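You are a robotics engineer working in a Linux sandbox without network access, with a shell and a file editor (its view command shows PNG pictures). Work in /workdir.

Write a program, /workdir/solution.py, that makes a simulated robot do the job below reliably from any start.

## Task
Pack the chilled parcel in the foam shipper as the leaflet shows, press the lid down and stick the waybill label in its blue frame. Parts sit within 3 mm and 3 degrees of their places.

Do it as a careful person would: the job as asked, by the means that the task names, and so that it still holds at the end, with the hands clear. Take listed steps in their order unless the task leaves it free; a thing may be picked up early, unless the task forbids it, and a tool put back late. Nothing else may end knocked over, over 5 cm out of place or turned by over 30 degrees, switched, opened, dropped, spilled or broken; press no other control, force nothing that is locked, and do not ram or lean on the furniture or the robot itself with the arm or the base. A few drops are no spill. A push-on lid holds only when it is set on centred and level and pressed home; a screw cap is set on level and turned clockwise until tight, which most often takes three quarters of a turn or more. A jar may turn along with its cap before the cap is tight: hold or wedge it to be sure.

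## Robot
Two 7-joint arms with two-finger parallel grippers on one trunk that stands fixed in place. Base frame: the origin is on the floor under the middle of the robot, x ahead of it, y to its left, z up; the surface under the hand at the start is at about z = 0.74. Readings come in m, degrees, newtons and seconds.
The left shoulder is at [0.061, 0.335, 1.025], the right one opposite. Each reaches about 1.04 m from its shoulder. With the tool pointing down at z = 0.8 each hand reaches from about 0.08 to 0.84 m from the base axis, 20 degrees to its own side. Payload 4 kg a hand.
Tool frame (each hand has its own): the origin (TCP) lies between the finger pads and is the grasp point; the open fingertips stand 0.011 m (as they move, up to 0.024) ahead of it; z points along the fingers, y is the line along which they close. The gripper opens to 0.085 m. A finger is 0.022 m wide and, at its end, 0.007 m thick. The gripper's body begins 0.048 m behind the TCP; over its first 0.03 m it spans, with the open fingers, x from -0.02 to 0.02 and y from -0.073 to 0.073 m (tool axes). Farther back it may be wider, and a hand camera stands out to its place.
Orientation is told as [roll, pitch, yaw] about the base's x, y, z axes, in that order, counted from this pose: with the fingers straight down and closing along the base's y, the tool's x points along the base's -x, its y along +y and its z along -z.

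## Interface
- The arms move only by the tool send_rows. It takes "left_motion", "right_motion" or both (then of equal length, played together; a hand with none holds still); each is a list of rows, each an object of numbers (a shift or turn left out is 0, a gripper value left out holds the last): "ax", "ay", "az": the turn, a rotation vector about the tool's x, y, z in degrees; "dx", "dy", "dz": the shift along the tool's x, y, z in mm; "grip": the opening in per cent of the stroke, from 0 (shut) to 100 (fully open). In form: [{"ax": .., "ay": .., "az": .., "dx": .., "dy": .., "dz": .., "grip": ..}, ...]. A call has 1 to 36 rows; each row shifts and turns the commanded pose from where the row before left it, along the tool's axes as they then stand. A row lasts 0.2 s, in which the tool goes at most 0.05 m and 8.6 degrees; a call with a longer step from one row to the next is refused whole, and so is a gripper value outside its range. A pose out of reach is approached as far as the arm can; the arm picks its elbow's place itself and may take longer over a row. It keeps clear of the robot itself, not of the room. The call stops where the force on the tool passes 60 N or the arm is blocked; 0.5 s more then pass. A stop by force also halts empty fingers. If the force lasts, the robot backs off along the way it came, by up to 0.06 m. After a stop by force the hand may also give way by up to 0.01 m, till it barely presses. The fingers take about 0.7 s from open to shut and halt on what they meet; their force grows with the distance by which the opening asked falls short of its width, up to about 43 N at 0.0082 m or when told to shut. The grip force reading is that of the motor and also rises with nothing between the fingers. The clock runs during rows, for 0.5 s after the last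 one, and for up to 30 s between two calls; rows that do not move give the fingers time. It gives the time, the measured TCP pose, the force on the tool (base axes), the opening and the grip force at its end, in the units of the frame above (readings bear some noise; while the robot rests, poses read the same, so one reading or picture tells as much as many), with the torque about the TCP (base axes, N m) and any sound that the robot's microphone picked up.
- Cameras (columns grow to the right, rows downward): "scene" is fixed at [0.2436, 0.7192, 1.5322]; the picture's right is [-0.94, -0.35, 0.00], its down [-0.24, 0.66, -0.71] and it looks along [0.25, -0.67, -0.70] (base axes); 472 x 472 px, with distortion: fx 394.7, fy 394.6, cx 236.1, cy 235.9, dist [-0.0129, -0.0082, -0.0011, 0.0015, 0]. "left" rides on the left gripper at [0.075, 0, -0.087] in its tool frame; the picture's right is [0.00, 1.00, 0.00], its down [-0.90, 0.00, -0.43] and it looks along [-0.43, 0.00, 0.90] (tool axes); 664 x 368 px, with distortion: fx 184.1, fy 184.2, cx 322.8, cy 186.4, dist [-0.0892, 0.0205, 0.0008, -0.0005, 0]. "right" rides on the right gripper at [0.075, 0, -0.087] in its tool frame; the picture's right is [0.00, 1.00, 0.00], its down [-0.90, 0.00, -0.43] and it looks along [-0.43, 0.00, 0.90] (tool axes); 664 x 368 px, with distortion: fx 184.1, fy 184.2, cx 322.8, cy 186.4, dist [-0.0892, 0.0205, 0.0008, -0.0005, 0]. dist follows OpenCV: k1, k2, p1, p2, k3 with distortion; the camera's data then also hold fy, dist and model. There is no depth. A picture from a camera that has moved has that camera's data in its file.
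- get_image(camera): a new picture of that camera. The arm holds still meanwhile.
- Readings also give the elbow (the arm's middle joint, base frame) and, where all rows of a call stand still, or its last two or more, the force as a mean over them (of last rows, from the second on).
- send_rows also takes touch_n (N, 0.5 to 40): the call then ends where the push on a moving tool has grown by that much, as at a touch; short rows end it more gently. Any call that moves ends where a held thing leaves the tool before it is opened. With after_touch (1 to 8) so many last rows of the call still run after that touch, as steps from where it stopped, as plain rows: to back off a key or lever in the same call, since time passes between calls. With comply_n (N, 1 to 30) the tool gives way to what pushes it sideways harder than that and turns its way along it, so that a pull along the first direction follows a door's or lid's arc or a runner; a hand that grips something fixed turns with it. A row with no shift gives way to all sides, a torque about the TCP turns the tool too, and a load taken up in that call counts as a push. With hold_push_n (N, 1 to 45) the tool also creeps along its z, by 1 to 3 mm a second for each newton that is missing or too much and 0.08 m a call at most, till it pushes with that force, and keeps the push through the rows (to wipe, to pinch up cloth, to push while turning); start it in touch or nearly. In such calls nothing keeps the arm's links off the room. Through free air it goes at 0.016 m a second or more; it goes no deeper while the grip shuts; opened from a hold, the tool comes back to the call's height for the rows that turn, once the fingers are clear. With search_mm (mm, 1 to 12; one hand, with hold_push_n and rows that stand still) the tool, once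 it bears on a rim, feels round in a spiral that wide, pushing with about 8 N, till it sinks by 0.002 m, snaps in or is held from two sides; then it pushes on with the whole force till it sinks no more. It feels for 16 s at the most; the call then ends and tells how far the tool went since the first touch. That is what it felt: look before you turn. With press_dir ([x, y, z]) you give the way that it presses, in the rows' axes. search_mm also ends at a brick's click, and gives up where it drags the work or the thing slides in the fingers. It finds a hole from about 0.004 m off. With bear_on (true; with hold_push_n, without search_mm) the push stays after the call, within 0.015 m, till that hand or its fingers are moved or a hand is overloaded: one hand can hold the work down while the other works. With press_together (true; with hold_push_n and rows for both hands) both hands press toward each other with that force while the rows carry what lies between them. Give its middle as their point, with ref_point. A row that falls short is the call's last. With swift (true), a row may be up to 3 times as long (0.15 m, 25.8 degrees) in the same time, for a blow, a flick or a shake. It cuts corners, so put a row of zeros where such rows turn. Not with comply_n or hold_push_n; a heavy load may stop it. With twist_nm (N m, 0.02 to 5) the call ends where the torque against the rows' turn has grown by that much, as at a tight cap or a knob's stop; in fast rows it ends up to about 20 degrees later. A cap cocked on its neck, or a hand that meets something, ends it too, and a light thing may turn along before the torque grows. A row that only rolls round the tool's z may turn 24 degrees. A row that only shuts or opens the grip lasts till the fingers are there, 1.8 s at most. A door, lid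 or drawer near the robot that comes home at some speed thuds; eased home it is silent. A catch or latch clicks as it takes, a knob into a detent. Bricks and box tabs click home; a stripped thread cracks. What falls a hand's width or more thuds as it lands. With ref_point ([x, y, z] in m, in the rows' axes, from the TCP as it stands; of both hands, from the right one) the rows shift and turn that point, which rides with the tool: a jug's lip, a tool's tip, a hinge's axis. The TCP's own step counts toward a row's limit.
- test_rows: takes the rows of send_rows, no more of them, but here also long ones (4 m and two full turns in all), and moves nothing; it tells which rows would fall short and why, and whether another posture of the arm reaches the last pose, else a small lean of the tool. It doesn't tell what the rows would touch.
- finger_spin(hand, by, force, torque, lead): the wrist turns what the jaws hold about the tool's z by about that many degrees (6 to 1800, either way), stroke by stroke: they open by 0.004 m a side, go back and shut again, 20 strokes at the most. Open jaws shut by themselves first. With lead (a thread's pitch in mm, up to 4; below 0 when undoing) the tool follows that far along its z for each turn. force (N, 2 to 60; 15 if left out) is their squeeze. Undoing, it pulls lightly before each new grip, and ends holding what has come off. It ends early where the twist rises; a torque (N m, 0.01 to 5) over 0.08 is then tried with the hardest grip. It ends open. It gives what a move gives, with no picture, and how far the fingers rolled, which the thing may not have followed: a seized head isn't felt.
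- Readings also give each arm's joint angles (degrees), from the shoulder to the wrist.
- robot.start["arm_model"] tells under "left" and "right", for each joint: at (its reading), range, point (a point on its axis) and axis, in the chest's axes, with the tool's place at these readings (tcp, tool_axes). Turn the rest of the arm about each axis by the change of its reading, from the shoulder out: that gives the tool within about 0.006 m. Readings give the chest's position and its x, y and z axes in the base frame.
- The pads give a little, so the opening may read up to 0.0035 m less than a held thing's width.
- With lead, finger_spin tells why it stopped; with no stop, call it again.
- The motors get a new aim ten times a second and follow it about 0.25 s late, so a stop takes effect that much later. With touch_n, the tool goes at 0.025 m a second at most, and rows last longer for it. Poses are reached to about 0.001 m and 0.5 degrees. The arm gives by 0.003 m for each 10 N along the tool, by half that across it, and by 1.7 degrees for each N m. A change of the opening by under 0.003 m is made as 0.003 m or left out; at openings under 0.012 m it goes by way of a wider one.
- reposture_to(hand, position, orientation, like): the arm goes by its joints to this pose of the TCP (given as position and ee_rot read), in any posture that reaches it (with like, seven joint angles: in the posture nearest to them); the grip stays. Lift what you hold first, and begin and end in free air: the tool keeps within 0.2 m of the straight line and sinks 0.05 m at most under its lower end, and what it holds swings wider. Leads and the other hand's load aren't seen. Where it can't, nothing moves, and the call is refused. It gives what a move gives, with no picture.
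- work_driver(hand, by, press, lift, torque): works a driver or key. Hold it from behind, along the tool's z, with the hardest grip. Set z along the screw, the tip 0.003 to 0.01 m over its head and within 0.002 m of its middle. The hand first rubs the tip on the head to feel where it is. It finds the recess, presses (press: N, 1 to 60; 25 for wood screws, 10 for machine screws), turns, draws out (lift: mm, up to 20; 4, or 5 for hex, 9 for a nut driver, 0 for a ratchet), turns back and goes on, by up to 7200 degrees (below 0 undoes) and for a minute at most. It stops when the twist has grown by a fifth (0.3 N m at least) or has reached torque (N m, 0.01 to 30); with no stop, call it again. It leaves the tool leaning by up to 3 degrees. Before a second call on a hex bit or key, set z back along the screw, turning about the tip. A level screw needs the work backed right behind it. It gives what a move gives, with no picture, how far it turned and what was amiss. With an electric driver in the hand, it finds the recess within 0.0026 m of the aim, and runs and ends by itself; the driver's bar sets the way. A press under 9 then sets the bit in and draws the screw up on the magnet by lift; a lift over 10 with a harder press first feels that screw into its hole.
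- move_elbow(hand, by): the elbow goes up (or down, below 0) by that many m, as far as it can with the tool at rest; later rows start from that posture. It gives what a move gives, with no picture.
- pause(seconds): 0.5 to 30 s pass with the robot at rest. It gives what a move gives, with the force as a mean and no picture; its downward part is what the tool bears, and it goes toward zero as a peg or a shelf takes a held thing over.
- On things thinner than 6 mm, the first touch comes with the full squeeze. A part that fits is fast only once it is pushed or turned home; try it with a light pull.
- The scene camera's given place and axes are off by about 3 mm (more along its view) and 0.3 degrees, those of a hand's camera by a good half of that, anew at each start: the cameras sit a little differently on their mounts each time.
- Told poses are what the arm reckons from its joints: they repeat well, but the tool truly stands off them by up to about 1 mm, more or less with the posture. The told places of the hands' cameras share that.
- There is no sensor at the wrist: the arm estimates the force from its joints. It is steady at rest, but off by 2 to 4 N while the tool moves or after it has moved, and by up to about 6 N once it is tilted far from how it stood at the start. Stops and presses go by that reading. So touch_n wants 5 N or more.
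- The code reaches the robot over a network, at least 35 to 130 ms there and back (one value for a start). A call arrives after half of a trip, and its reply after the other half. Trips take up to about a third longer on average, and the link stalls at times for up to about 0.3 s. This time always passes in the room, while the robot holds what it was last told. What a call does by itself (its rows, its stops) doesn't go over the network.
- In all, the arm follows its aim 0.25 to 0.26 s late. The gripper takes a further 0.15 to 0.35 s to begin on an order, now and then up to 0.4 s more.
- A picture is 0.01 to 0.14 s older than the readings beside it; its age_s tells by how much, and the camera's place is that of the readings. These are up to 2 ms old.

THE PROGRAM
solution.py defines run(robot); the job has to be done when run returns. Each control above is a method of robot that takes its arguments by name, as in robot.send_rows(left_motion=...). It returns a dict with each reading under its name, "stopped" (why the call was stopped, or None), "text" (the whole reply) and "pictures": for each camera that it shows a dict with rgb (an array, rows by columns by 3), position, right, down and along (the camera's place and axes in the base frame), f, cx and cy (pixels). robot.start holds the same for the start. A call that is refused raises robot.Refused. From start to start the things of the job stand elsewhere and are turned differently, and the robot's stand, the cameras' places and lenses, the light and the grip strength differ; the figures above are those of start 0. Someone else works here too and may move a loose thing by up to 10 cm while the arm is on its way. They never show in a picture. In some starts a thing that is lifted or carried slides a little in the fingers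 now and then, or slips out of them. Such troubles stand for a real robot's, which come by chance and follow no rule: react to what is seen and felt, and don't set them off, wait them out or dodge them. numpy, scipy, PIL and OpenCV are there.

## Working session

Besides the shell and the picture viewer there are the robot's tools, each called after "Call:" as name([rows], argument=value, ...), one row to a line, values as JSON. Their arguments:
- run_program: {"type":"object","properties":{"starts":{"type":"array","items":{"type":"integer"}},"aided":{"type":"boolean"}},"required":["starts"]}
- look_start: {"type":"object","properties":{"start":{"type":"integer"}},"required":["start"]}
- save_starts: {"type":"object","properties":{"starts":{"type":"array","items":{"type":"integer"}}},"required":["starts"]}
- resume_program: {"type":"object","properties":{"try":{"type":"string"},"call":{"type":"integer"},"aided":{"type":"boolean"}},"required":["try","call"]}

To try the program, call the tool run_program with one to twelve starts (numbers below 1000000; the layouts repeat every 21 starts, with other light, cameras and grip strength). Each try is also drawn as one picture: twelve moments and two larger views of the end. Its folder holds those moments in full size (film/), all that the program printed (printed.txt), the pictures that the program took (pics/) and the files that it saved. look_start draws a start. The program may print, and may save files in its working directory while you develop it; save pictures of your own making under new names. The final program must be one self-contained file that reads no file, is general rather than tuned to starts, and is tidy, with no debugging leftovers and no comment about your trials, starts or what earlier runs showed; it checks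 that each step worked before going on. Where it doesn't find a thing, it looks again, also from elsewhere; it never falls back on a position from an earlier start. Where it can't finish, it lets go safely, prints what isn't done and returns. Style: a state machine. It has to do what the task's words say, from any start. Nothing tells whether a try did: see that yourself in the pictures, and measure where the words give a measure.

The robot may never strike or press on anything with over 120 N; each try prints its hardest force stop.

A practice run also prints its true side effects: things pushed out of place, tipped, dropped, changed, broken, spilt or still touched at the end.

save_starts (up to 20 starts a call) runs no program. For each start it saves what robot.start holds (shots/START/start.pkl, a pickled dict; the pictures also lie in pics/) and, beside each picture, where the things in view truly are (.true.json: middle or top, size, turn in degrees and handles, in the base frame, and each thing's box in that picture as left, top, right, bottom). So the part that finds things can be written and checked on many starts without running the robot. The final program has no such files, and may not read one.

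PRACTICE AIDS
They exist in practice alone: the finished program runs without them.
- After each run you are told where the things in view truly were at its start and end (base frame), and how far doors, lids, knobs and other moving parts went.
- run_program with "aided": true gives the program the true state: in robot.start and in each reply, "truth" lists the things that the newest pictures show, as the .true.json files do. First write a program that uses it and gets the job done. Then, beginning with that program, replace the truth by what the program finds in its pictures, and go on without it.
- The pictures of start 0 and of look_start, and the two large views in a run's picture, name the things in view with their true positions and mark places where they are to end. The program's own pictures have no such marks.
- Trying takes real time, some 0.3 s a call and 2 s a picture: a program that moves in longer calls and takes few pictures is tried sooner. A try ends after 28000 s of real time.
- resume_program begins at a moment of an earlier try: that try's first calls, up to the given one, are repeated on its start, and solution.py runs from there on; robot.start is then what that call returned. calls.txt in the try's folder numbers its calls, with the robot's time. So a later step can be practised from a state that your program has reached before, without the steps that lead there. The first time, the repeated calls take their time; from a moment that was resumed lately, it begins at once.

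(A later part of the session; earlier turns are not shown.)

```bash
cd /workdir && cat src/p45_room.py src/p50_arm.py src/p60_plan.py
```

```text
# ---------------------------------------------------------------- the room

class Thing:
    """A thing of the job where it was last seen; `place` is its place in the shipper once it is packed."""

    def __init__(self, kind, pose):
        self.kind, self.pose, self.place = kind, pose, None

    def likeliest(self, pose):
        """Of the poses in which the thing looks the same, the one that is turned least from its last."""
        spin = pose.yaw - self.pose.yaw
        return pose @ Pose.flat(0, 0, 0, wrap(spin, self.kind.period) - spin) if self.kind.period else pose


# The fixed furniture, in the axes of the divider rack, whose y faces the robot.
LEAFLET = Body((0.215, 0.05), 0, 0.31, (0, -0.05))
LEAFLET_FOOT = Pose((0, -0.064, 0), turn((1, 0, 0), 30))
NEXT_LEAFLET_AT = -0.755
NEXT_STATIONS = [Body((0.205, 0.1125), 0, 0.092, (-0.655, 0.1425)), Body((0.2, 0.3), 0, 0.07, (0.79, 0.1))]
BACK_WALL = Body((1.0, 0.1), 0, 1.0, (0, -0.35))
TABLE_TOP = Body((2.0, 2.0), TABLE - 0.1, TABLE)
TRUNK = Body((0.13, 0.42), 0, 1.15)
DISPENSER = Body((0.060, 0.059), -LABEL_LEVEL, 0, (0.019, 0))


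class Room:
    """What stands on the table."""

    def __init__(self):
        self.things, self.dispenser = [], None
        self.furniture = [(Pose(), [TABLE_TOP, TRUNK])]

    def furnish(self, rack, views):
        """Notes the rack and the furniture round it. The views tell where along the wall the leaflet leans."""
        foot, xs = rack @ LEAFLET_FOOT, np.arange(-0.4, 0.5, 0.005)
        points = foot.at([[(x, 0, z) for z in (0.04, 0.06, 0.08, 0.1, 0.12)] for x in xs])
        votes = sum(view.sample(view.clear * (view.plane("is cream") - 0.4), view.project(points)) for view in views)
        leaflet_at = xs[np.argmax(np.convolve(votes.sum(1), np.ones(85), "same"))]
        self.things.append(Thing(RACK, rack))
        self.furniture += [(foot @ Pose((x, 0, 0)), [LEAFLET]) for x in (leaflet_at, NEXT_LEAFLET_AT)]
        self.furniture.append((rack, NEXT_STATIONS + [BACK_WALL]))

    def all(self, kind):
        return [thing for thing in self.things if thing.kind is kind]

    def one(self, kind):
        return next(iter(self.all(kind)), None)

    def loose(self, kind):
        return [thing for thing in self.all(kind) if not thing.place]

    def at(self, place):
        return next((thing for thing in self.things if thing.place is place), None)

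    def in_shipper(self, pose):
        return bool((np.abs(self.one(SHIPPER).pose.local(pose.p)[:2]) < SHIPPER_HALF).all())

    def move(self, thing, pose):
        """Notes a thing's new pose. What is packed goes along with the shipper."""
        pose = thing.likeliest(pose)
        if thing.kind is SHIPPER:
            for packed in self.things:
                if packed.place:
                    packed.pose = pose @ thing.pose.inv() @ packed.pose
        thing.pose = pose

    def obstacles(self, without=None):
        found = self.furniture + [(t.pose, t.kind.bodies) for t in self.things if t is not without]
        return found + [(self.dispenser, [DISPENSER])] if self.dispenser else found

    def gaps(self, points, without=None, heed=0.04):
        """The distances of these points from each obstacle that lies within `heed` of them."""
        gaps = [heed]
        for pose, bodies in self.obstacles(without):
            local = pose.local(points)
            low, high = local.min(0) - heed, local.max(0) + heed
            gaps += [body.distance(local).min() for body in bodies
                     if (body.centre + body.half > low).all() and (body.centre - body.half < high).all()]
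        return np.array(gaps)

    def highest(self, without=None):
        return max([TABLE + 0.095] + [t.pose.p[2] + t.kind.height for t in self.things if t is not without])


# ---------------------------------------------------------------- the arms

DOWN = np.diag([-1.0, 1.0, -1.0])
HEADROOM = 0.02                         # between what is carried and the highest thing on the table


class Setback(Exception):
    """A step that didn't work out."""


def between(a, b, step, twist=0.0):
    """Poses along the straight way from a to b, at most `step` apart, turning by `twist` about the vertical."""
    rest = turn_vector(a.R.T @ turn(UP, -twist) @ b.R)
    count = int(np.ceil(max(np.linalg.norm(b.p - a.p) / step, (abs(twist) + np.linalg.norm(rest)) / 8, 1)))
    return [Pose(a.p + (b.p - a.p) * t,
                 turn(UP, twist * t) @ a.R @ Rotation.from_rotvec(rest * t, degrees=True).as_matrix())
            for t in np.arange(1, count + 1) / count]


def rows(path):
    """The rows that lead from each pose to the next."""
    return [dict(zip(("dx", "dy", "dz", "ax", "ay", "az"), np.r_[1000 * a.local(b.p), turn_vector(a.R.T @ b.R)].tolist()))
            for a, b in zip(path, path[1:])]


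class Link:
    """The robot's controls, and the newest readings."""

    def __init__(self, robot):
        self.robot, self.readings = robot, dict(robot.start)

    def call(self, control, **arguments):
        try:
            reply = getattr(self.robot, control)(**arguments)
        except self.robot.Refused as refusal:
            raise Setback(f"{control} was refused: {refusal}") from refusal
        self.readings.update(reply)
        return reply


class Arm:
    """One arm with its camera. `aim` is the pose that it was last sent to, `load` the plan whose thing it holds."""

    def __init__(self, link, hand):
        self.link, self.hand = link, hand
        chest = Pose(link.readings["chest position"], np.array(link.readings["chest axes"]).T)
        self.kinematics = Kinematics(link.readings["arm_model"][hand], chest)
        self.aim, self.load = self.pose, None
        self.mount, self.gain, self.calibrated = Pose(), 1.0, False
        self.rest = Pose((0.42, 0.45 * self.kinematics.outward, 1.02), hand_axes(0))

    def reading(self, name):
        return self.link.readings[f"{self.hand}_{name}"]

    @property
    def pose(self):
        turned = Rotation.from_euler("xyz", self.reading("ee_rot"), degrees=True).as_matrix()
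        return Pose(self.reading("position"), turned @ DOWN)

    @property
    def width(self):
        return self.reading("gripper_width")

    def is_at(self, pose, distance, angle):
        return np.linalg.norm(self.pose.p - pose.p) < distance and self.pose.angle_to(pose) < angle

    def follow(self, path, opening=None, **options):
        """Goes along the poses, one a row. Tells whether the hand came to the last one."""
        path = [self.aim] + path + path[-1:]
        motion = rows(path)
        if opening is not None:
            motion[0]["grip"] = 100 * opening / FULL_OPENING
        for done in range(0, len(motion), 36):
            part = motion[done:done + 36]
            reply = self.link.call("send_rows", **{self.hand + "_motion": part}, **options)
            self.aim = path[done + len(part)]
            came = not reply["stopped"] and self.is_at(self.aim, 0.012, 4)
            if not came or not self.is_at(self.aim, 0.0022, 1.2):
                self.aim = self.pose
            if not came:
                return False
        return True

    def can_follow(self, path):
        every = len(path) // 30 + 1
        motion = rows([self.aim] + path[every - 1::every] + path[-1:])
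        return "fall short" not in self.link.robot.test_rows(**{self.hand + "_motion": motion})["text"]

    def line(self, goal, step=0.03, **options):
        return self.follow(between(self.aim, goal, step), **options)

    def go(self, goal, step=0.03, **options):
        if not self.line(goal, step, **options):
            raise Setback(f"the {self.hand} hand didn't get where it was sent")

    def lift(self, height):
        self.line(self.within_reach(self.aim.raised(height)))

    def settle(self, goal):
        """Takes out what the hand stands off the goal, and gives the aim at which it stands best."""
        for _ in range(3):
            off = goal.p - self.pose.p
            if np.hypot(*off[:2]) < 0.0008 and abs(off[2]) < 0.0012 and self.pose.angle_to(goal) < 0.6:
                break
            self.line(Pose(self.aim.p + 0.7 * off, goal.R))
        return self.aim

    def grip(self, opening):
        self.link.call("send_rows", **{self.hand + "_motion": [{"grip": 100 * opening / FULL_OPENING}]})

    def let_go(self):
        self.grip(self.load.release)
        self.load = None

    def reposture(self, goal):
        angles, _ = self.kinematics.posture(goal, 0.733)
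        if angles is None:
            raise Setback(f"the {self.hand} arm can't reach there")
        orientation = Rotation.from_matrix(goal.R @ DOWN).as_euler("xyz", degrees=True)
        reply = self.link.call("reposture_to", hand=self.hand, position=goal.p.tolist(),
                               orientation=orientation.tolist(), like=angles.tolist())
        self.aim = goal if self.is_at(goal, 0.0022, 1.2) else self.pose
        if reply["stopped"]:
            raise Setback(f"the {self.hand} arm was stopped")

    def within_reach(self, pose):
        """The pose, drawn in level toward the shoulder as far as the arm's length demands."""
        wrist = self.kinematics.wrist(pose)
        spare = np.sqrt(max(0.727 ** 2 - wrist[2] ** 2, 0)) - np.hypot(*wrist[:2])
        return pose.moved(min(spare, 0) * unit(wrist * [1, 1, 0]))

    def twist_to(self, goal):
        """The turn about the vertical to the goal that keeps the wrist's last joint within its range."""
        model = self.kinematics
        x, y, z, w = Rotation.from_matrix(goal.R @ self.aim.R.T).as_quat()
        twist = wrap(np.degrees(2 * np.arctan2(z, w)))
        angles, _ = model.posture(self.within_reach(goal), 0.733)
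        if angles is None:
            return twist
        swing = wrap(bearing(model.wrist(goal)) - bearing(model.wrist(self.aim)))
        roll = swing + model.signs[6] * (self.reading("joint angles")[6] - angles[6])
        return roll + wrap(twist - roll)

    def route(self, start, end, twist, clearance):
        """The way across between two raised poses, bent where `clearance(pose)` finds too little room."""
        routes = []
        for back, up in ((0, 0), (0.05, 0), (0.1, 0), (0.05, 0.05), (0.15, 0.05), (-0.08, 0.05)):
            a, b = (pose.moved(np.array([-back, 0, up])) for pose in (start, end))
            across = [start] + between(start, a, 0.04) + between(a, b, 0.046, twist) + between(b, end, 0.04)
            across = [self.within_reach(pose) for pose in across]
            routes.append((min(map(clearance, across)), across))
            if routes[-1][0] > 0.012:
                break
        return max(routes, key=first)[1]

    def shape(self):
        """Points over the hand and its load, in tool axes."""
        return np.vstack([hand_points(FULL_OPENING)] + ([self.load.outline()] if self.load else []))

    def aloft(self, pose, room):
        """The pose, raised till the hand and its load are over everything on the table."""
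        level = room.highest(self.load and self.load.thing) + HEADROOM
        return pose.raised(max(0.0, level - pose.at(self.shape())[:, 2].min()))

    def way(self, goal, room):
        """A path up, across and down to the goal that the arm can follow, or None."""
        shape, thing = self.shape(), self.load and self.load.thing
        near = self.twist_to(goal)
        for twist in (near, near - 360 * np.sign(near))[:1 + (abs(near) > 70)]:
            across = self.route(self.aloft(self.aim, room), self.aloft(goal, room), twist,
                                lambda pose: room.gaps(pose.at(shape), thing).min())
            corners = [self.aim] + across + [goal]
            path = [pose for a, b in zip(corners, corners[1:]) if np.linalg.norm(a.p - b.p) > 2e-4 or a.angle_to(b) > 0.1
                    for pose in between(a, b, 0.048 if b in across[1:] else 0.03)] or [goal]
            if self.can_follow(path):
                return path
        return None

    def travel(self, goal, room, opening=FULL_OPENING):
        """Goes to the goal over everything on the table. Empty fingers take the given opening on the way."""
        if room.gaps(goal.at(hand_points(opening)), self.load and self.load.thing).min() < -0.005:
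            raise Setback(f"there is no room for the {self.hand} hand")
        path = self.way(goal, room)
        if not path:
            self.line(self.within_reach(self.aloft(self.aim, room).raised(0.05)))
            self.reposture(self.within_reach(self.aloft(goal, room).raised(0.05)))
            path = between(self.aim, goal, 0.03)
        self.follow(path, None if self.load else opening)
        if self.link.readings["stopped"]:
            raise Setback(f"the {self.hand} arm was stopped on its way")
        if not self.is_at(goal, 0.0022, 1.2):
            self.go(goal)

    def retire(self, room):
        if not self.is_at(self.rest, 0.01, 5):
            self.travel(self.rest, room)

    def bear_on(self, pad, force):
        """Presses straight down with the shut fingertips at this pose, and keeps the push. Tells whether it is borne."""
        over = pad.at_height(max(self.aim.p[2], pad.p[2] + 0.012))
        self.follow(between(self.aim, over, 0.04) + between(over, pad.raised(0.002), 0.008))
        self.follow([self.aim] * 9, hold_push_n=force, press_dir=(-pad.R[2]).tolist(), bear_on=True)
        return self.reading("contact_force")[2] > 0.6 * force and -0.025 < self.pose.p[2] - pad.p[2] < 0.006

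    def press(self, pads, forces, room):
        """Presses at each of these poses in turn."""
        self.travel(pads[0].raised(0.03), room, opening=0)
        for pad, force in zip(pads, forces):
            firm = self.bear_on(pad, force)
            self.line(self.aim.at_height(pad.p[2] + 0.035), 0.015)
            if not firm:
                raise Setback("the fingers found nothing firm to press")

    def body(self, pose, opening):
        """Points along the arm and over its hand at a pose, each with the radius of what lies round it."""
        hand = pose.at(hand_points(opening))
        angles, _ = self.kinematics.posture(pose, 0.733)
        joints = self.kinematics.forward(self.reading("joint angles") if angles is None else angles)[1]
        links = np.vstack([np.linspace(joints[1], joints[3], 8), np.linspace(joints[3], joints[5], 8)])
        return np.vstack([hand, links]), np.r_[np.zeros(len(hand)), np.full(len(links), 0.05)]

    def crowding(self, pose, opening, others):
        """A cost that grows as the arm at this pose nears the other arm's bodies, and is infinite close by."""
        points, radii = self.body(pose, opening)
        gap = min((spatial.distance.cdist(points, other) - radii[:, None] - thick).min() for other, thick in others)
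        return 0.6 / gap if gap > 0.03 else np.inf

    def look(self):
        """A new view, without the fingers."""
        view = View(self.link.robot.get_image(camera=self.hand)["pictures"][self.hand], self.mount, self.gain)
        view.hide_fingers(self.pose, self.width)
        return view


# ---------------------------------------------------------------- grasps and places

class Place:
    """Where a part belongs, in the shipper's axes; it passes the rim shifted by `bias`.
    A place that isn't `packed` is a spot on the table, in the base's axes."""

    def __init__(self, kind, x, y, yaw=0.0, z=FLOOR, bias=(0, 0, 0), packed=True):
        self.kind, self.pose, self.bias, self.packed = kind, Pose.flat(x, y, z, yaw), np.array(bias, float), packed


PACKING = ([Place(LONG_DIVIDER, 0, 0)]
           + [Place(SHORT_DIVIDER, 0.030 * a, 0, 90) for a in SIDES]
           + [Place(HONEY, 0, 0.0302 * b) for b in SIDES]
           + [Place(CHILLI, 0.0602 * a, 0.0302 * b) for a in SIDES for b in SIDES]
           + [Place(BRICK, 0.1075 * a, 0.030 * b, 90, bias=(-0.002 * a, -0.0005 * b, 0)) for a in SIDES for b in SIDES]
           + [Place(LID, 0, 0, z=LEDGE)])
LID_PLACE = PACKING[-1]
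LABEL_PLACE = Place(LABEL, 0, 0, z=LEDGE + LID_TOP)


class Grasp:
    """A way to hold a thing. The pads meet it at `x` along it and reach from the height `low` up to its top;
    `side` and `pitch` turn the hand in the thing's axes; a divider may be tipped by `lean` in its rack."""

    def __init__(self, kind, width, opening, release, low, side, pitch, x=0.0, lean=0.0, cost=0.0):
        self.width, self.opening, self.release = width, opening, release
        self.depth = kind.height - low
        axes, swing = hand_axes(side, pitch), np.radians(pitch)
        back = self.depth / 2 * np.cos(swing)
        contact = np.array([x, 0, low + back * np.cos(swing) + 0.011 * abs(np.sin(swing))])
        self.tool = Pose(contact - (tip_ahead(width) - back) * axes[:, 2], axes)
        self.tipped = Pose(R=turn((1, 0, 0), lean))
        self.cost = cost + abs(pitch) / 12 + (pitch / 30) ** 2 + (pitch < 0) + abs(lean) / 3


def divider_grasps(kind, offsets):
    return [Grasp(kind, 0.003, 0.020, 0.014, low, side, pitch, x, lean, cost) for low, cost in ((0.014, 0), (0.022, 4))
            for side in (0, 180) for x in offsets for pitch in (0, 12, 24, 33, 42, -12, -24)
            for lean in (0, 3, -3, 6, -6, 9, -9)]


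def bottle_grasps(kind):
    return [Grasp(kind, 0.035, 0.055, 0.047, 0.059, side, pitch) for side in range(0, 360, 30)
            for pitch in (0, 12, 24, 36, -15, -30)]


PITCHES = (0, 10, 20, 30, 40, -10, -20, -30)
GRASPS = {
    LONG_DIVIDER: divider_grasps(LONG_DIVIDER, (0.0,)),
    SHORT_DIVIDER: divider_grasps(SHORT_DIVIDER, (-0.030, -0.021, 0.021, 0.030)),
    CHILLI: bottle_grasps(CHILLI),
    HONEY: bottle_grasps(HONEY),
    BRICK: [Grasp(BRICK, 0.019, 0.036, 0.026, 0.0495, side, pitch) for side in (0, 180) for pitch in PITCHES],
    LID: [Grasp(LID, 0.041, FULL_OPENING, FULL_OPENING, LID_TOP + 0.001, side, pitch, x) for side in (0, 180)
          for x in (-HANDLE_AT, HANDLE_AT) for pitch in PITCHES],
}
# Grasps that only serve to set a thing down nearer by.
SPARE_GRASPS = {BRICK: [Grasp(BRICK, 0.055, 0.075, 0.07, 0.04, side, pitch) for side in (90, 270) for pitch in PITCHES]}


class Plan:
    """One part's move: the arm and grasp that take it, and its place, turned by `spin`."""

    def __init__(self, arm, thing, grasp, place, spin, cost):
        self.arm, self.thing, self.grasp, self.place, self.spin, self.cost = arm, thing, grasp, place, spin, cost
        self.in_hand, self.release, self.tries = grasp.tool.inv(), grasp.release, 0

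    def pick(self):
        return self.thing.pose @ self.grasp.tipped @ self.grasp.tool

    def note_hold(self, tool):
        """Notes where the thing sits in fingers that have shut on it at this pose: they square it to the pads."""
        self.in_hand.p[[0, 2]] = tool.local(self.thing.pose.p)[[0, 2]]

    def note_slide(self, view, shape):
        """Notes how the thing sits in the fingers if this view shows that it has slid."""
        tool = self.arm.pose
        held, (x, y, _) = tool @ self.in_hand, tool.R.T
        free = freedoms(("shift", x, 0.002), ("shift", y, 0.001), ("shift", UP, 0.008), ("turn", y, 6))
        free[-1, :3] = np.cross(free[-1, 3:], held.p - tool.p)
        for ways in (free[:-1], free):
            fit = max((Fit(shape, held.raised(-sunk), [view], ways, reaches=(6, 4, 2, 2))
                       for sunk in (0, 0.008, 0.016, 0.024, -0.008)), key=lambda fit: round(fit.share, 1))
            if fit.good(0.7):
                if fit.pose.angle_to(held) > 3:
                    self.in_hand = tool.inv() @ fit.pose
                elif abs(fit.pose.p[2] - held.p[2]) > 0.0025:
                    self.in_hand = tool.inv() @ held.at_height(fit.pose.p[2])
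                return

    def turn_back(self):
        """Makes the spot from which the thing was taken its place."""
        x, y, z = self.thing.pose.p
        self.place, self.spin = Place(self.thing.kind, x, y, self.thing.pose.yaw, z, packed=False), 0

    def held_kind(self):
        return SQUEEZED_LID if self.thing.kind is LID and self.arm.width < 0.06 else self.thing.kind

    def is_held(self):
        if self.thing.kind is LID:
            return 0.03 < self.arm.width < 0.075
        return max(-0.005, -0.5 * self.grasp.width) < self.arm.width - self.grasp.width < 0.003

    def outline(self):
        """Points round the held thing, in tool axes."""
        return self.in_hand.at(self.held_kind().corners)

    def target(self, room):
        frame = room.one(SHIPPER).pose if self.place.packed else Pose()
        return frame @ self.place.pose @ Pose.flat(0, 0, 0, self.spin)

    def put(self, room):
        return self.target(room) @ self.in_hand.inv()


def effort(room, arm, tool, opening, thing):
    """How awkward it is for the hand to come down to a pose: infinite if it is out of reach or blocked."""
    cost = arm.kinematics.posture(tool, 0.727)[1] + (min(0, arm.kinematics.outward * tool.p[1] + 0.08) / 0.08) ** 2
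    if np.isfinite(cost):
        cost += arm.kinematics.posture(tool.raised(0.04), 0.733)[1]
    if np.isfinite(cost):
        gaps = room.gaps(tool.at(hand_points(opening)), thing, heed=0.015)
        cost += np.inf if gaps.min() < 0.001 else 4 * ((1 - np.minimum(gaps, 0.015) / 0.015) ** 2).sum()
    return cost


def best_plan(room, arms, thing, grasps, target, place):
    """The easiest way to take a thing to the target pose, or None."""
    best, known = None, {}
    for arm in arms:
        for grasp in sorted(grasps, key=lambda grasp: grasp.cost):
            least = best.cost if best else np.inf
            cost = grasp.cost + 1.5 * arms.index(arm)
            if cost < least:
                cost += effort(room, arm, thing.pose @ grasp.tipped @ grasp.tool, grasp.opening, thing)
            for spin in range(0, 360, thing.kind.period or 30) if cost < least else ():
                tool = target @ Pose.flat(0, 0, 0, spin) @ grasp.tool
                key = (arm.hand, *np.round(tool.p, 4), *np.round(tool.R[:, 0], 3))
                if key not in known:
                    known[key] = effort(room, arm, tool, grasp.release, thing)
                if cost + known[key] < least:
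                    least = cost + known[key]
                    best = Plan(arm, thing, grasp, place, spin, least)
    return best


def staging_plan(room, arms, thing, target):
    """A way to set a thing down on a free spot from which it can be packed, or None."""
    kind = thing.kind
    spots = [Pose.flat(x, y, TABLE, yaw) for x in np.arange(0.34, 0.7, 0.04) for y in np.arange(-0.44, 0.45, 0.04)
             for yaw in (0, 45, 90, 135)[:4 if kind.period else 1]]
    spots.sort(key=lambda spot: np.linalg.norm(spot.p - thing.pose.p))
    free = (spot for spot in spots if np.sort(room.gaps(spot.at(kind.corners) + 0.02 * UP, thing))[1:2].min(initial=1) > 0.035)
    for spot in itertools.islice(free, 40):
        place = Place(kind, *spot.p[:2], spot.yaw, TABLE, packed=False)
        plan = best_plan(room, arms, thing, GRASPS[kind] + SPARE_GRASPS.get(kind, []), spot, place)
        if plan and best_plan(room, arms, Thing(kind, spot), GRASPS[kind], target, place):
            return plan
    return None


def easiest_press(room, arms, spots):
    """The arm, and its poses, that press best on these spots of the lid."""
    best, least = (None, None), np.inf
    for arm, side in itertools.product(arms, range(0, 360, 30)):
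        pads = [fingertips(spot, hand_axes(room.one(LID).pose.yaw + side)) for spot in spots]
        cost = np.mean([effort(room, arm, pad.raised(0.02), 0.0, None) for pad in pads])
        cost += arms.index(arm) + arm.aim.angle_to(pads[0]) / 90 + (side % 90 > 0)
        if cost < least:
            best, least = (arm, pads), cost
    return best
```

```bash
cd /workdir && cat src/p65_label.py src/p68_find.py
```

```text
# ---------------------------------------------------------------- handling the label

LABEL_BITE = 0.018                      # how far the fingers reach over the label's short edge
LABEL_OPENING = 0.028
PANEL = 2 * LABEL_HALF[0] / 3           # the label bends much like three stiff panels on springy hinges
FAR_EDGE, FAR_PANEL = Pose((LABEL_HALF[0], 0, 0)), (LABEL_HALF[0] - PANEL / 2, 0, 0)
# The far panel's rise in degrees while it is steered, while it is checked, and once the glue has taken.
STEEP, SHALLOW, LAID = 28, 12, -20
# How a hand may stand to watch the label: its distance, height and pitch.
STANCES = ((0.10, 0.06, 35), (0.14, 0.06, 43), (0.19, 0.06, 53), (0.15, 0.10, 35), (0.12, 0.08, 20), (0.16, 0.07, 25))


def label_hold(x, height, slope, flip, swing):
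    """A hand that holds a sheet by its faces, in the axes of the label or its frame: the fingertips are at x and
    `height`, and the pads slope down along x. `flip` tells the camera's side; `swing` turns the pads in their plane."""
    axes = hand_axes(90 * flip, 0, flip * (90 - slope)) @ turn((0, 1, 0), swing)
    return Pose(np.array([x, 0, height]) - tip_ahead(0) * axes[:, 2], axes)


class LabelPlan:
    """The label's move: the arm, its pinch on the feeder, and the end of the frame from which it is laid."""

    def __init__(self, arm, thing, flip, swing, pinch_slope, end, slope):
        self.arm, self.thing, self.flip, self.swing, self.slope = arm, thing, flip, swing, slope
        self.pinch = label_hold(LABEL_BITE - LABEL_HALF[0], 0, pinch_slope, flip, swing)
        self.end, self.hanging = Pose.flat(0, 0, LID_TOP, end), 44 + slope / 2
        self.shift, self.release, self.tries, self.pad = Pose(), 0.012, 0, None

    def pick(self):
        return self.thing.pose @ self.pinch

    def outline(self):
        """Where the label's far end may hang, in tool axes."""
        down = -label_hold(0, 0, self.slope, self.flip, self.swing).R[2]
        return (tip_ahead(0) + 3 * PANEL - LABEL_BITE) * np.array([UP, down])

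    def frame(self, room):
        return room.one(LID).pose @ self.end

    def laying(self, room, rise):
        """The hand's pose while the label rests on its far edge and the far panel rises by this angle.
        Below 0 that panel lies flat, and the middle one comes down."""
        lengths = np.array([PANEL - LABEL_BITE, PANEL, PANEL])
        slopes = np.radians([self.slope, (self.slope + 2 * rise) / 3 + 5, max(rise, 0)])
        x, height = LABEL_HALF[0] - lengths @ np.cos(slopes), lengths @ np.sin(slopes)
        return self.frame(room) @ self.shift @ label_hold(x, height, self.slope, self.flip, self.swing)

    def arc(self, room, high, low):
        return [self.laying(room, rise) for rise in np.linspace(high, low, int((high - low) / 4) + 2)]


def label_plan(room, arms):
    """The easiest way to take the label to its frame, or None."""
    label, best, least = room.one(LABEL), None, np.inf
    for arm, flip, swing in itertools.product(arms, SIDES, (0, 12, -12, 24, -24, 36, -36)):
        pinches, lays = [], []
        for slope in (15, 25, 35, 45):
            tool = LabelPlan(arm, label, flip, swing, slope, 0, 44).pick()
            cost = sum(effort(room, arm, tool.moved(-back * label.pose.R[:, 0]), LABEL_OPENING, label) for back in (0, 0.03))
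            pinches.append((cost / 2 + (slope / 15) ** 2, slope))
        for end, slope in itertools.product((0, 180), range(44, 81, 6)):
            plan = LabelPlan(arm, label, flip, swing, 15, end, slope)
            cost = sum(effort(room, arm, plan.laying(room, rise), plan.release, label) for rise in (plan.hanging, LAID))
            lays.append((cost / 2 + slope / 4, end, slope))
        cost = min(pinches)[0] + min(lays)[0] + abs(swing) / 2
        if cost < least:
            best, least = LabelPlan(arm, label, flip, swing, min(pinches)[1], *min(lays)[1:]), cost
    return best


def lookouts(room, arm, plan):
    """Pairs of poses from which the arm sees the label's far panel and then holds it down, clear of the arm that
    lays it, the best first."""
    def rated(pose, cost, opening, others):
        cost += effort(room, arm, pose, opening, None)
        return cost + (arm.crowding(pose, opening, others) if np.isfinite(cost) else 0), pose

    frame, options = plan.frame(room), []
    bodies = [plan.arm.body(pose, plan.release) for pose in plan.arc(room, plan.hanging + 20, LAID)[::-6] + [plan.arm.aim]]
    for side in range(75, 286, 15):
        pads = [fingertips(frame.at(FAR_PANEL) + 0.003 * UP, frame.R @ hand_axes(side, pitch)) for pitch in (15, 25, 35, 45)]
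        cost, pad = min((rated(pad, 15 * pad.R[2, 0], 0.0, bodies[:1]) for pad in pads), key=first)
        for distance, height, pitch in STANCES if np.isfinite(cost) else ():
            post = frame @ Pose(FAR_PANEL - distance * heading(side) + height * UP, hand_axes(side, pitch))
            options.append((*rated(post, cost / 2 + 50 * (distance + height) + abs(side - 180) / 30, FULL_OPENING, bodies), pad))
    return [(post, pad.raised(-0.003)) for cost, post, pad in sorted(options, key=first) if np.isfinite(cost)]


def sight_frame(view, last):
    """The pose of the blue frame, from its far end in this view; None if it isn't about where it was."""
    edges = [line.only(line.points[:, 0] > 0.03) for line in frame_lines(0.0, pitch=0.003)]
    fit = Fit(lambda eye: edges, last, [view], reaches=(7, 4, 2, 2))
    return fit.pose if fit.good() and apart(fit.pose, last) < 0.008 else None


def shows_paper(view, pose):
    """Tells whether this view shows paper where a label at this pose would lie."""
    points = pose.at([(x, y, 0) for x in np.linspace(-0.03, 0.05, 9) for y in np.linspace(-0.03, 0.03, 7)])
    seen = view.sees(points)
    return view.sample(view.plane("is paper"), view.project(points))[seen].sum() > 0.4 * seen.sum()


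def ink(view, pose, half):
    """The print on a flat patch, one value a millimetre: how much darker it is than its paper."""
    xs, ys = (np.arange(-round(1000 * h), round(1000 * h) + 1) / 1000 for h in half)
    uv = view.project(pose.at(np.stack(np.meshgrid(xs, ys, [0.0], indexing="ij"), -1)[:, :, 0]))
    light = cv2.GaussianBlur(view.sample(np.ascontiguousarray(view.rgb[..., 2]), uv), (0, 0), 1.0) + 1
    paper = cv2.morphologyEx(light, cv2.MORPH_CLOSE, np.ones((17, 17)))
    return (1 - light / paper) * cv2.erode(view.sample(view.clear, uv), np.ones((5, 5)))


class Print:
    """The print on the label's far panel, as a view shows it on the label at a known pose."""

    HALF = np.array([PANEL / 2, LABEL_HALF[1]]) - 0.002

    def __init__(self, view, pose):
        self.ink = ink(view, pose @ Pose(FAR_PANEL), self.HALF)

    def match(self, view, last, rise=0.0):
        """The pose that the label will take in the axes of the frame, which was last seen at `last`, if its far
        panel is let down from about this rise. None if the view doesn't show both."""
        frame = sight_frame(view, last)
        if not frame:
            return None

        def scores(x, y, yaw, rise, reach=0.0):
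            panel = Pose.flat(x / 1000, y / 1000, 0, yaw) @ FAR_EDGE @ Pose(R=turn((0, 1, 0), rise)) @ Pose((-PANEL / 2, 0, 0))
            return cv2.matchTemplate(ink(view, frame @ panel, self.HALF + (0, reach)), self.ink, cv2.TM_CCOEFF_NORMED)[0]

        grid = list(itertools.product(range(-27, 28, 3), range(-15, 16, 5)))
        rough = np.array([scores(x, 0, yaw, rise, 0.03) for x, yaw in grid])
        node, y = np.unravel_index(rough.argmax(), rough.shape)
        start = np.array([grid[node][0], y - 30, grid[node][1], rise])
        simplex = start + np.vstack([np.zeros(4), np.diag([1.5, 1, 2, 5])])
        best = optimize.minimize(lambda x: -scores(*x)[0], start, method="Nelder-Mead",
                                 options={"initial_simplex": simplex, "xatol": 0.05})
        return Pose.flat(*best.x[:2] / 1000, 0, best.x[2]) if best.fun < -0.7 else None


# ---------------------------------------------------------------- finding things

STOCK = {LID: 1, LABEL: 1, CHILLI: 4, HONEY: 2, BRICK: 4}
DIVIDERS = (LONG_DIVIDER, SHORT_DIVIDER)
BENCH = (0.22, 0.96, -0.68, 0.60)
CROWDED = 0.35                          # the share of its edges that a part still shows among its like


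def around(pose, radius):
    return pose.p[0] - radius, pose.p[0] + radius, pose.p[1] - radius, pose.p[1] + radius


def racked(rack, views):
    """Fits of the dividers that stand in a rack at this pose."""
    fits = [(kind, Fit(kind.shape, rack @ Pose((0, slot, RACK_TOP)), views, reaches=(4, 2, 2)))
            for kind, slot in zip((LONG_DIVIDER, SHORT_DIVIDER, SHORT_DIVIDER), RACK_SLOTS)]
    return [(kind, fit) for kind, fit in fits if fit.good(0.3)]


def find_rack(views):
    """The pose of the divider rack, or None."""
    poses = [Fit(RACK.shape, pose, views, reaches=(8, 4, 2, 2)).pose for pose, score in RACK.spot(views, BENCH, 4) if score > 0.55]
    poses = [pose if pose.R[0, 1] < 0 else pose @ Pose.flat(0, 0, 0, 180) for pose in poses]
    return max(poses, key=lambda pose: sum(fit.share for _, fit in racked(pose, views)), default=None)


def spot_shipper(views):
    """The rough pose of the open shipper, which the lid resembles, or None."""
    lids = [fit.pose for fit in LID.find(views, BENCH) if fit.good(0.5)]
    spots = [pose for pose, score in SHIPPER.spot(views, BENCH, 3)
             if score > 0.35 and not any(apart(pose, lid) < 0.08 for lid in lids)]
    return spots[0] if spots else None


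def sight_shipper(room, views, guesses=()):
    """Notes where these views show the shipper, or its lid once that is on: about where it was, or near
    one of the guesses. Tells whether they show it."""
    shipper, lid = room.one(SHIPPER), room.at(LID_PLACE)
    top, fits = lid or shipper, []
    for guess in [top.pose] + [top.likeliest(guess) for guess in guesses]:
        contents = [(guess @ top.pose.inv() @ thing.pose).at(thing.kind.corners) for thing in room.things if thing.place and not lid]
        fits.append(Fit(top.kind.shape, guess, [view.without(contents) for view in views], reaches=(7, 4, 2, 2)))
    fit = max(fits, key=lambda fit: fit.share * fit.good())
    if fit.good(0.72):
        room.move(shipper, fit.pose @ top.pose.inv() @ shipper.pose)
    return fit.good(0.72)


def find_lid(views, last):
    """The pose of the lid, which may lie tilted on other things, near its last pose; or None."""
    guesses = [last] + [pose for base in (0, 0.03, LEDGE, 0.075) for pose, _ in LID.spot(views, around(last, 0.16), 1, TABLE + base)]
    fits = [Fit(LID.shape, pose @ Pose(R=turn((1, 0, 0), lean)), views, 2 * ANYHOW, reaches=(14, 10, 7, 4, 2, 2))
            for pose in guesses for lean in (0, 12, -12)]
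    fit = max(fits, key=lambda fit: fit.share * fit.good())
    return fit.pose if fit.good(0.6) else None


def locate(room, thing, views, radius=0.14):
    """Notes where these views show a loose thing and its like nearby. Tells whether they show the thing."""
    kind = thing.kind
    if kind in DIVIDERS or room.in_shipper(thing.pose):
        fit = Fit(kind.top_shape, thing.pose, views, reaches=(6, 3, 2))
        if fit.good(CROWDED):
            room.move(thing, fit.pose)
        if fit.good(CROWDED) or kind in DIVIDERS:
            return fit.good(CROWDED)
    loose = room.loose(kind)
    fits = [fit for fit in kind.find(views, around(thing.pose, radius), len(loose) + 1, [thing.pose])
            if fit.good() and not room.in_shipper(fit.pose)]
    for other, fit in sorted(itertools.product(loose, fits), key=lambda pair: apart(pair[0].pose, pair[1].pose)):
        if other in loose and fit in fits and apart(other.pose, fit.pose) < (1.5 * radius if other is thing else 0.02):
            room.move(other, fit.pose)
            loose.remove(other)
            fits.remove(fit)
    return thing not in loose


def stands_packed(thing, view):
    """Tells whether this view shows a packed part in its place."""
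    fit = Fit(thing.kind.top_shape, thing.pose, [view], reaches=(6, 3, 2))
    return fit.good(CROWDED) and apart(fit.pose, thing.pose) < 0.004
```

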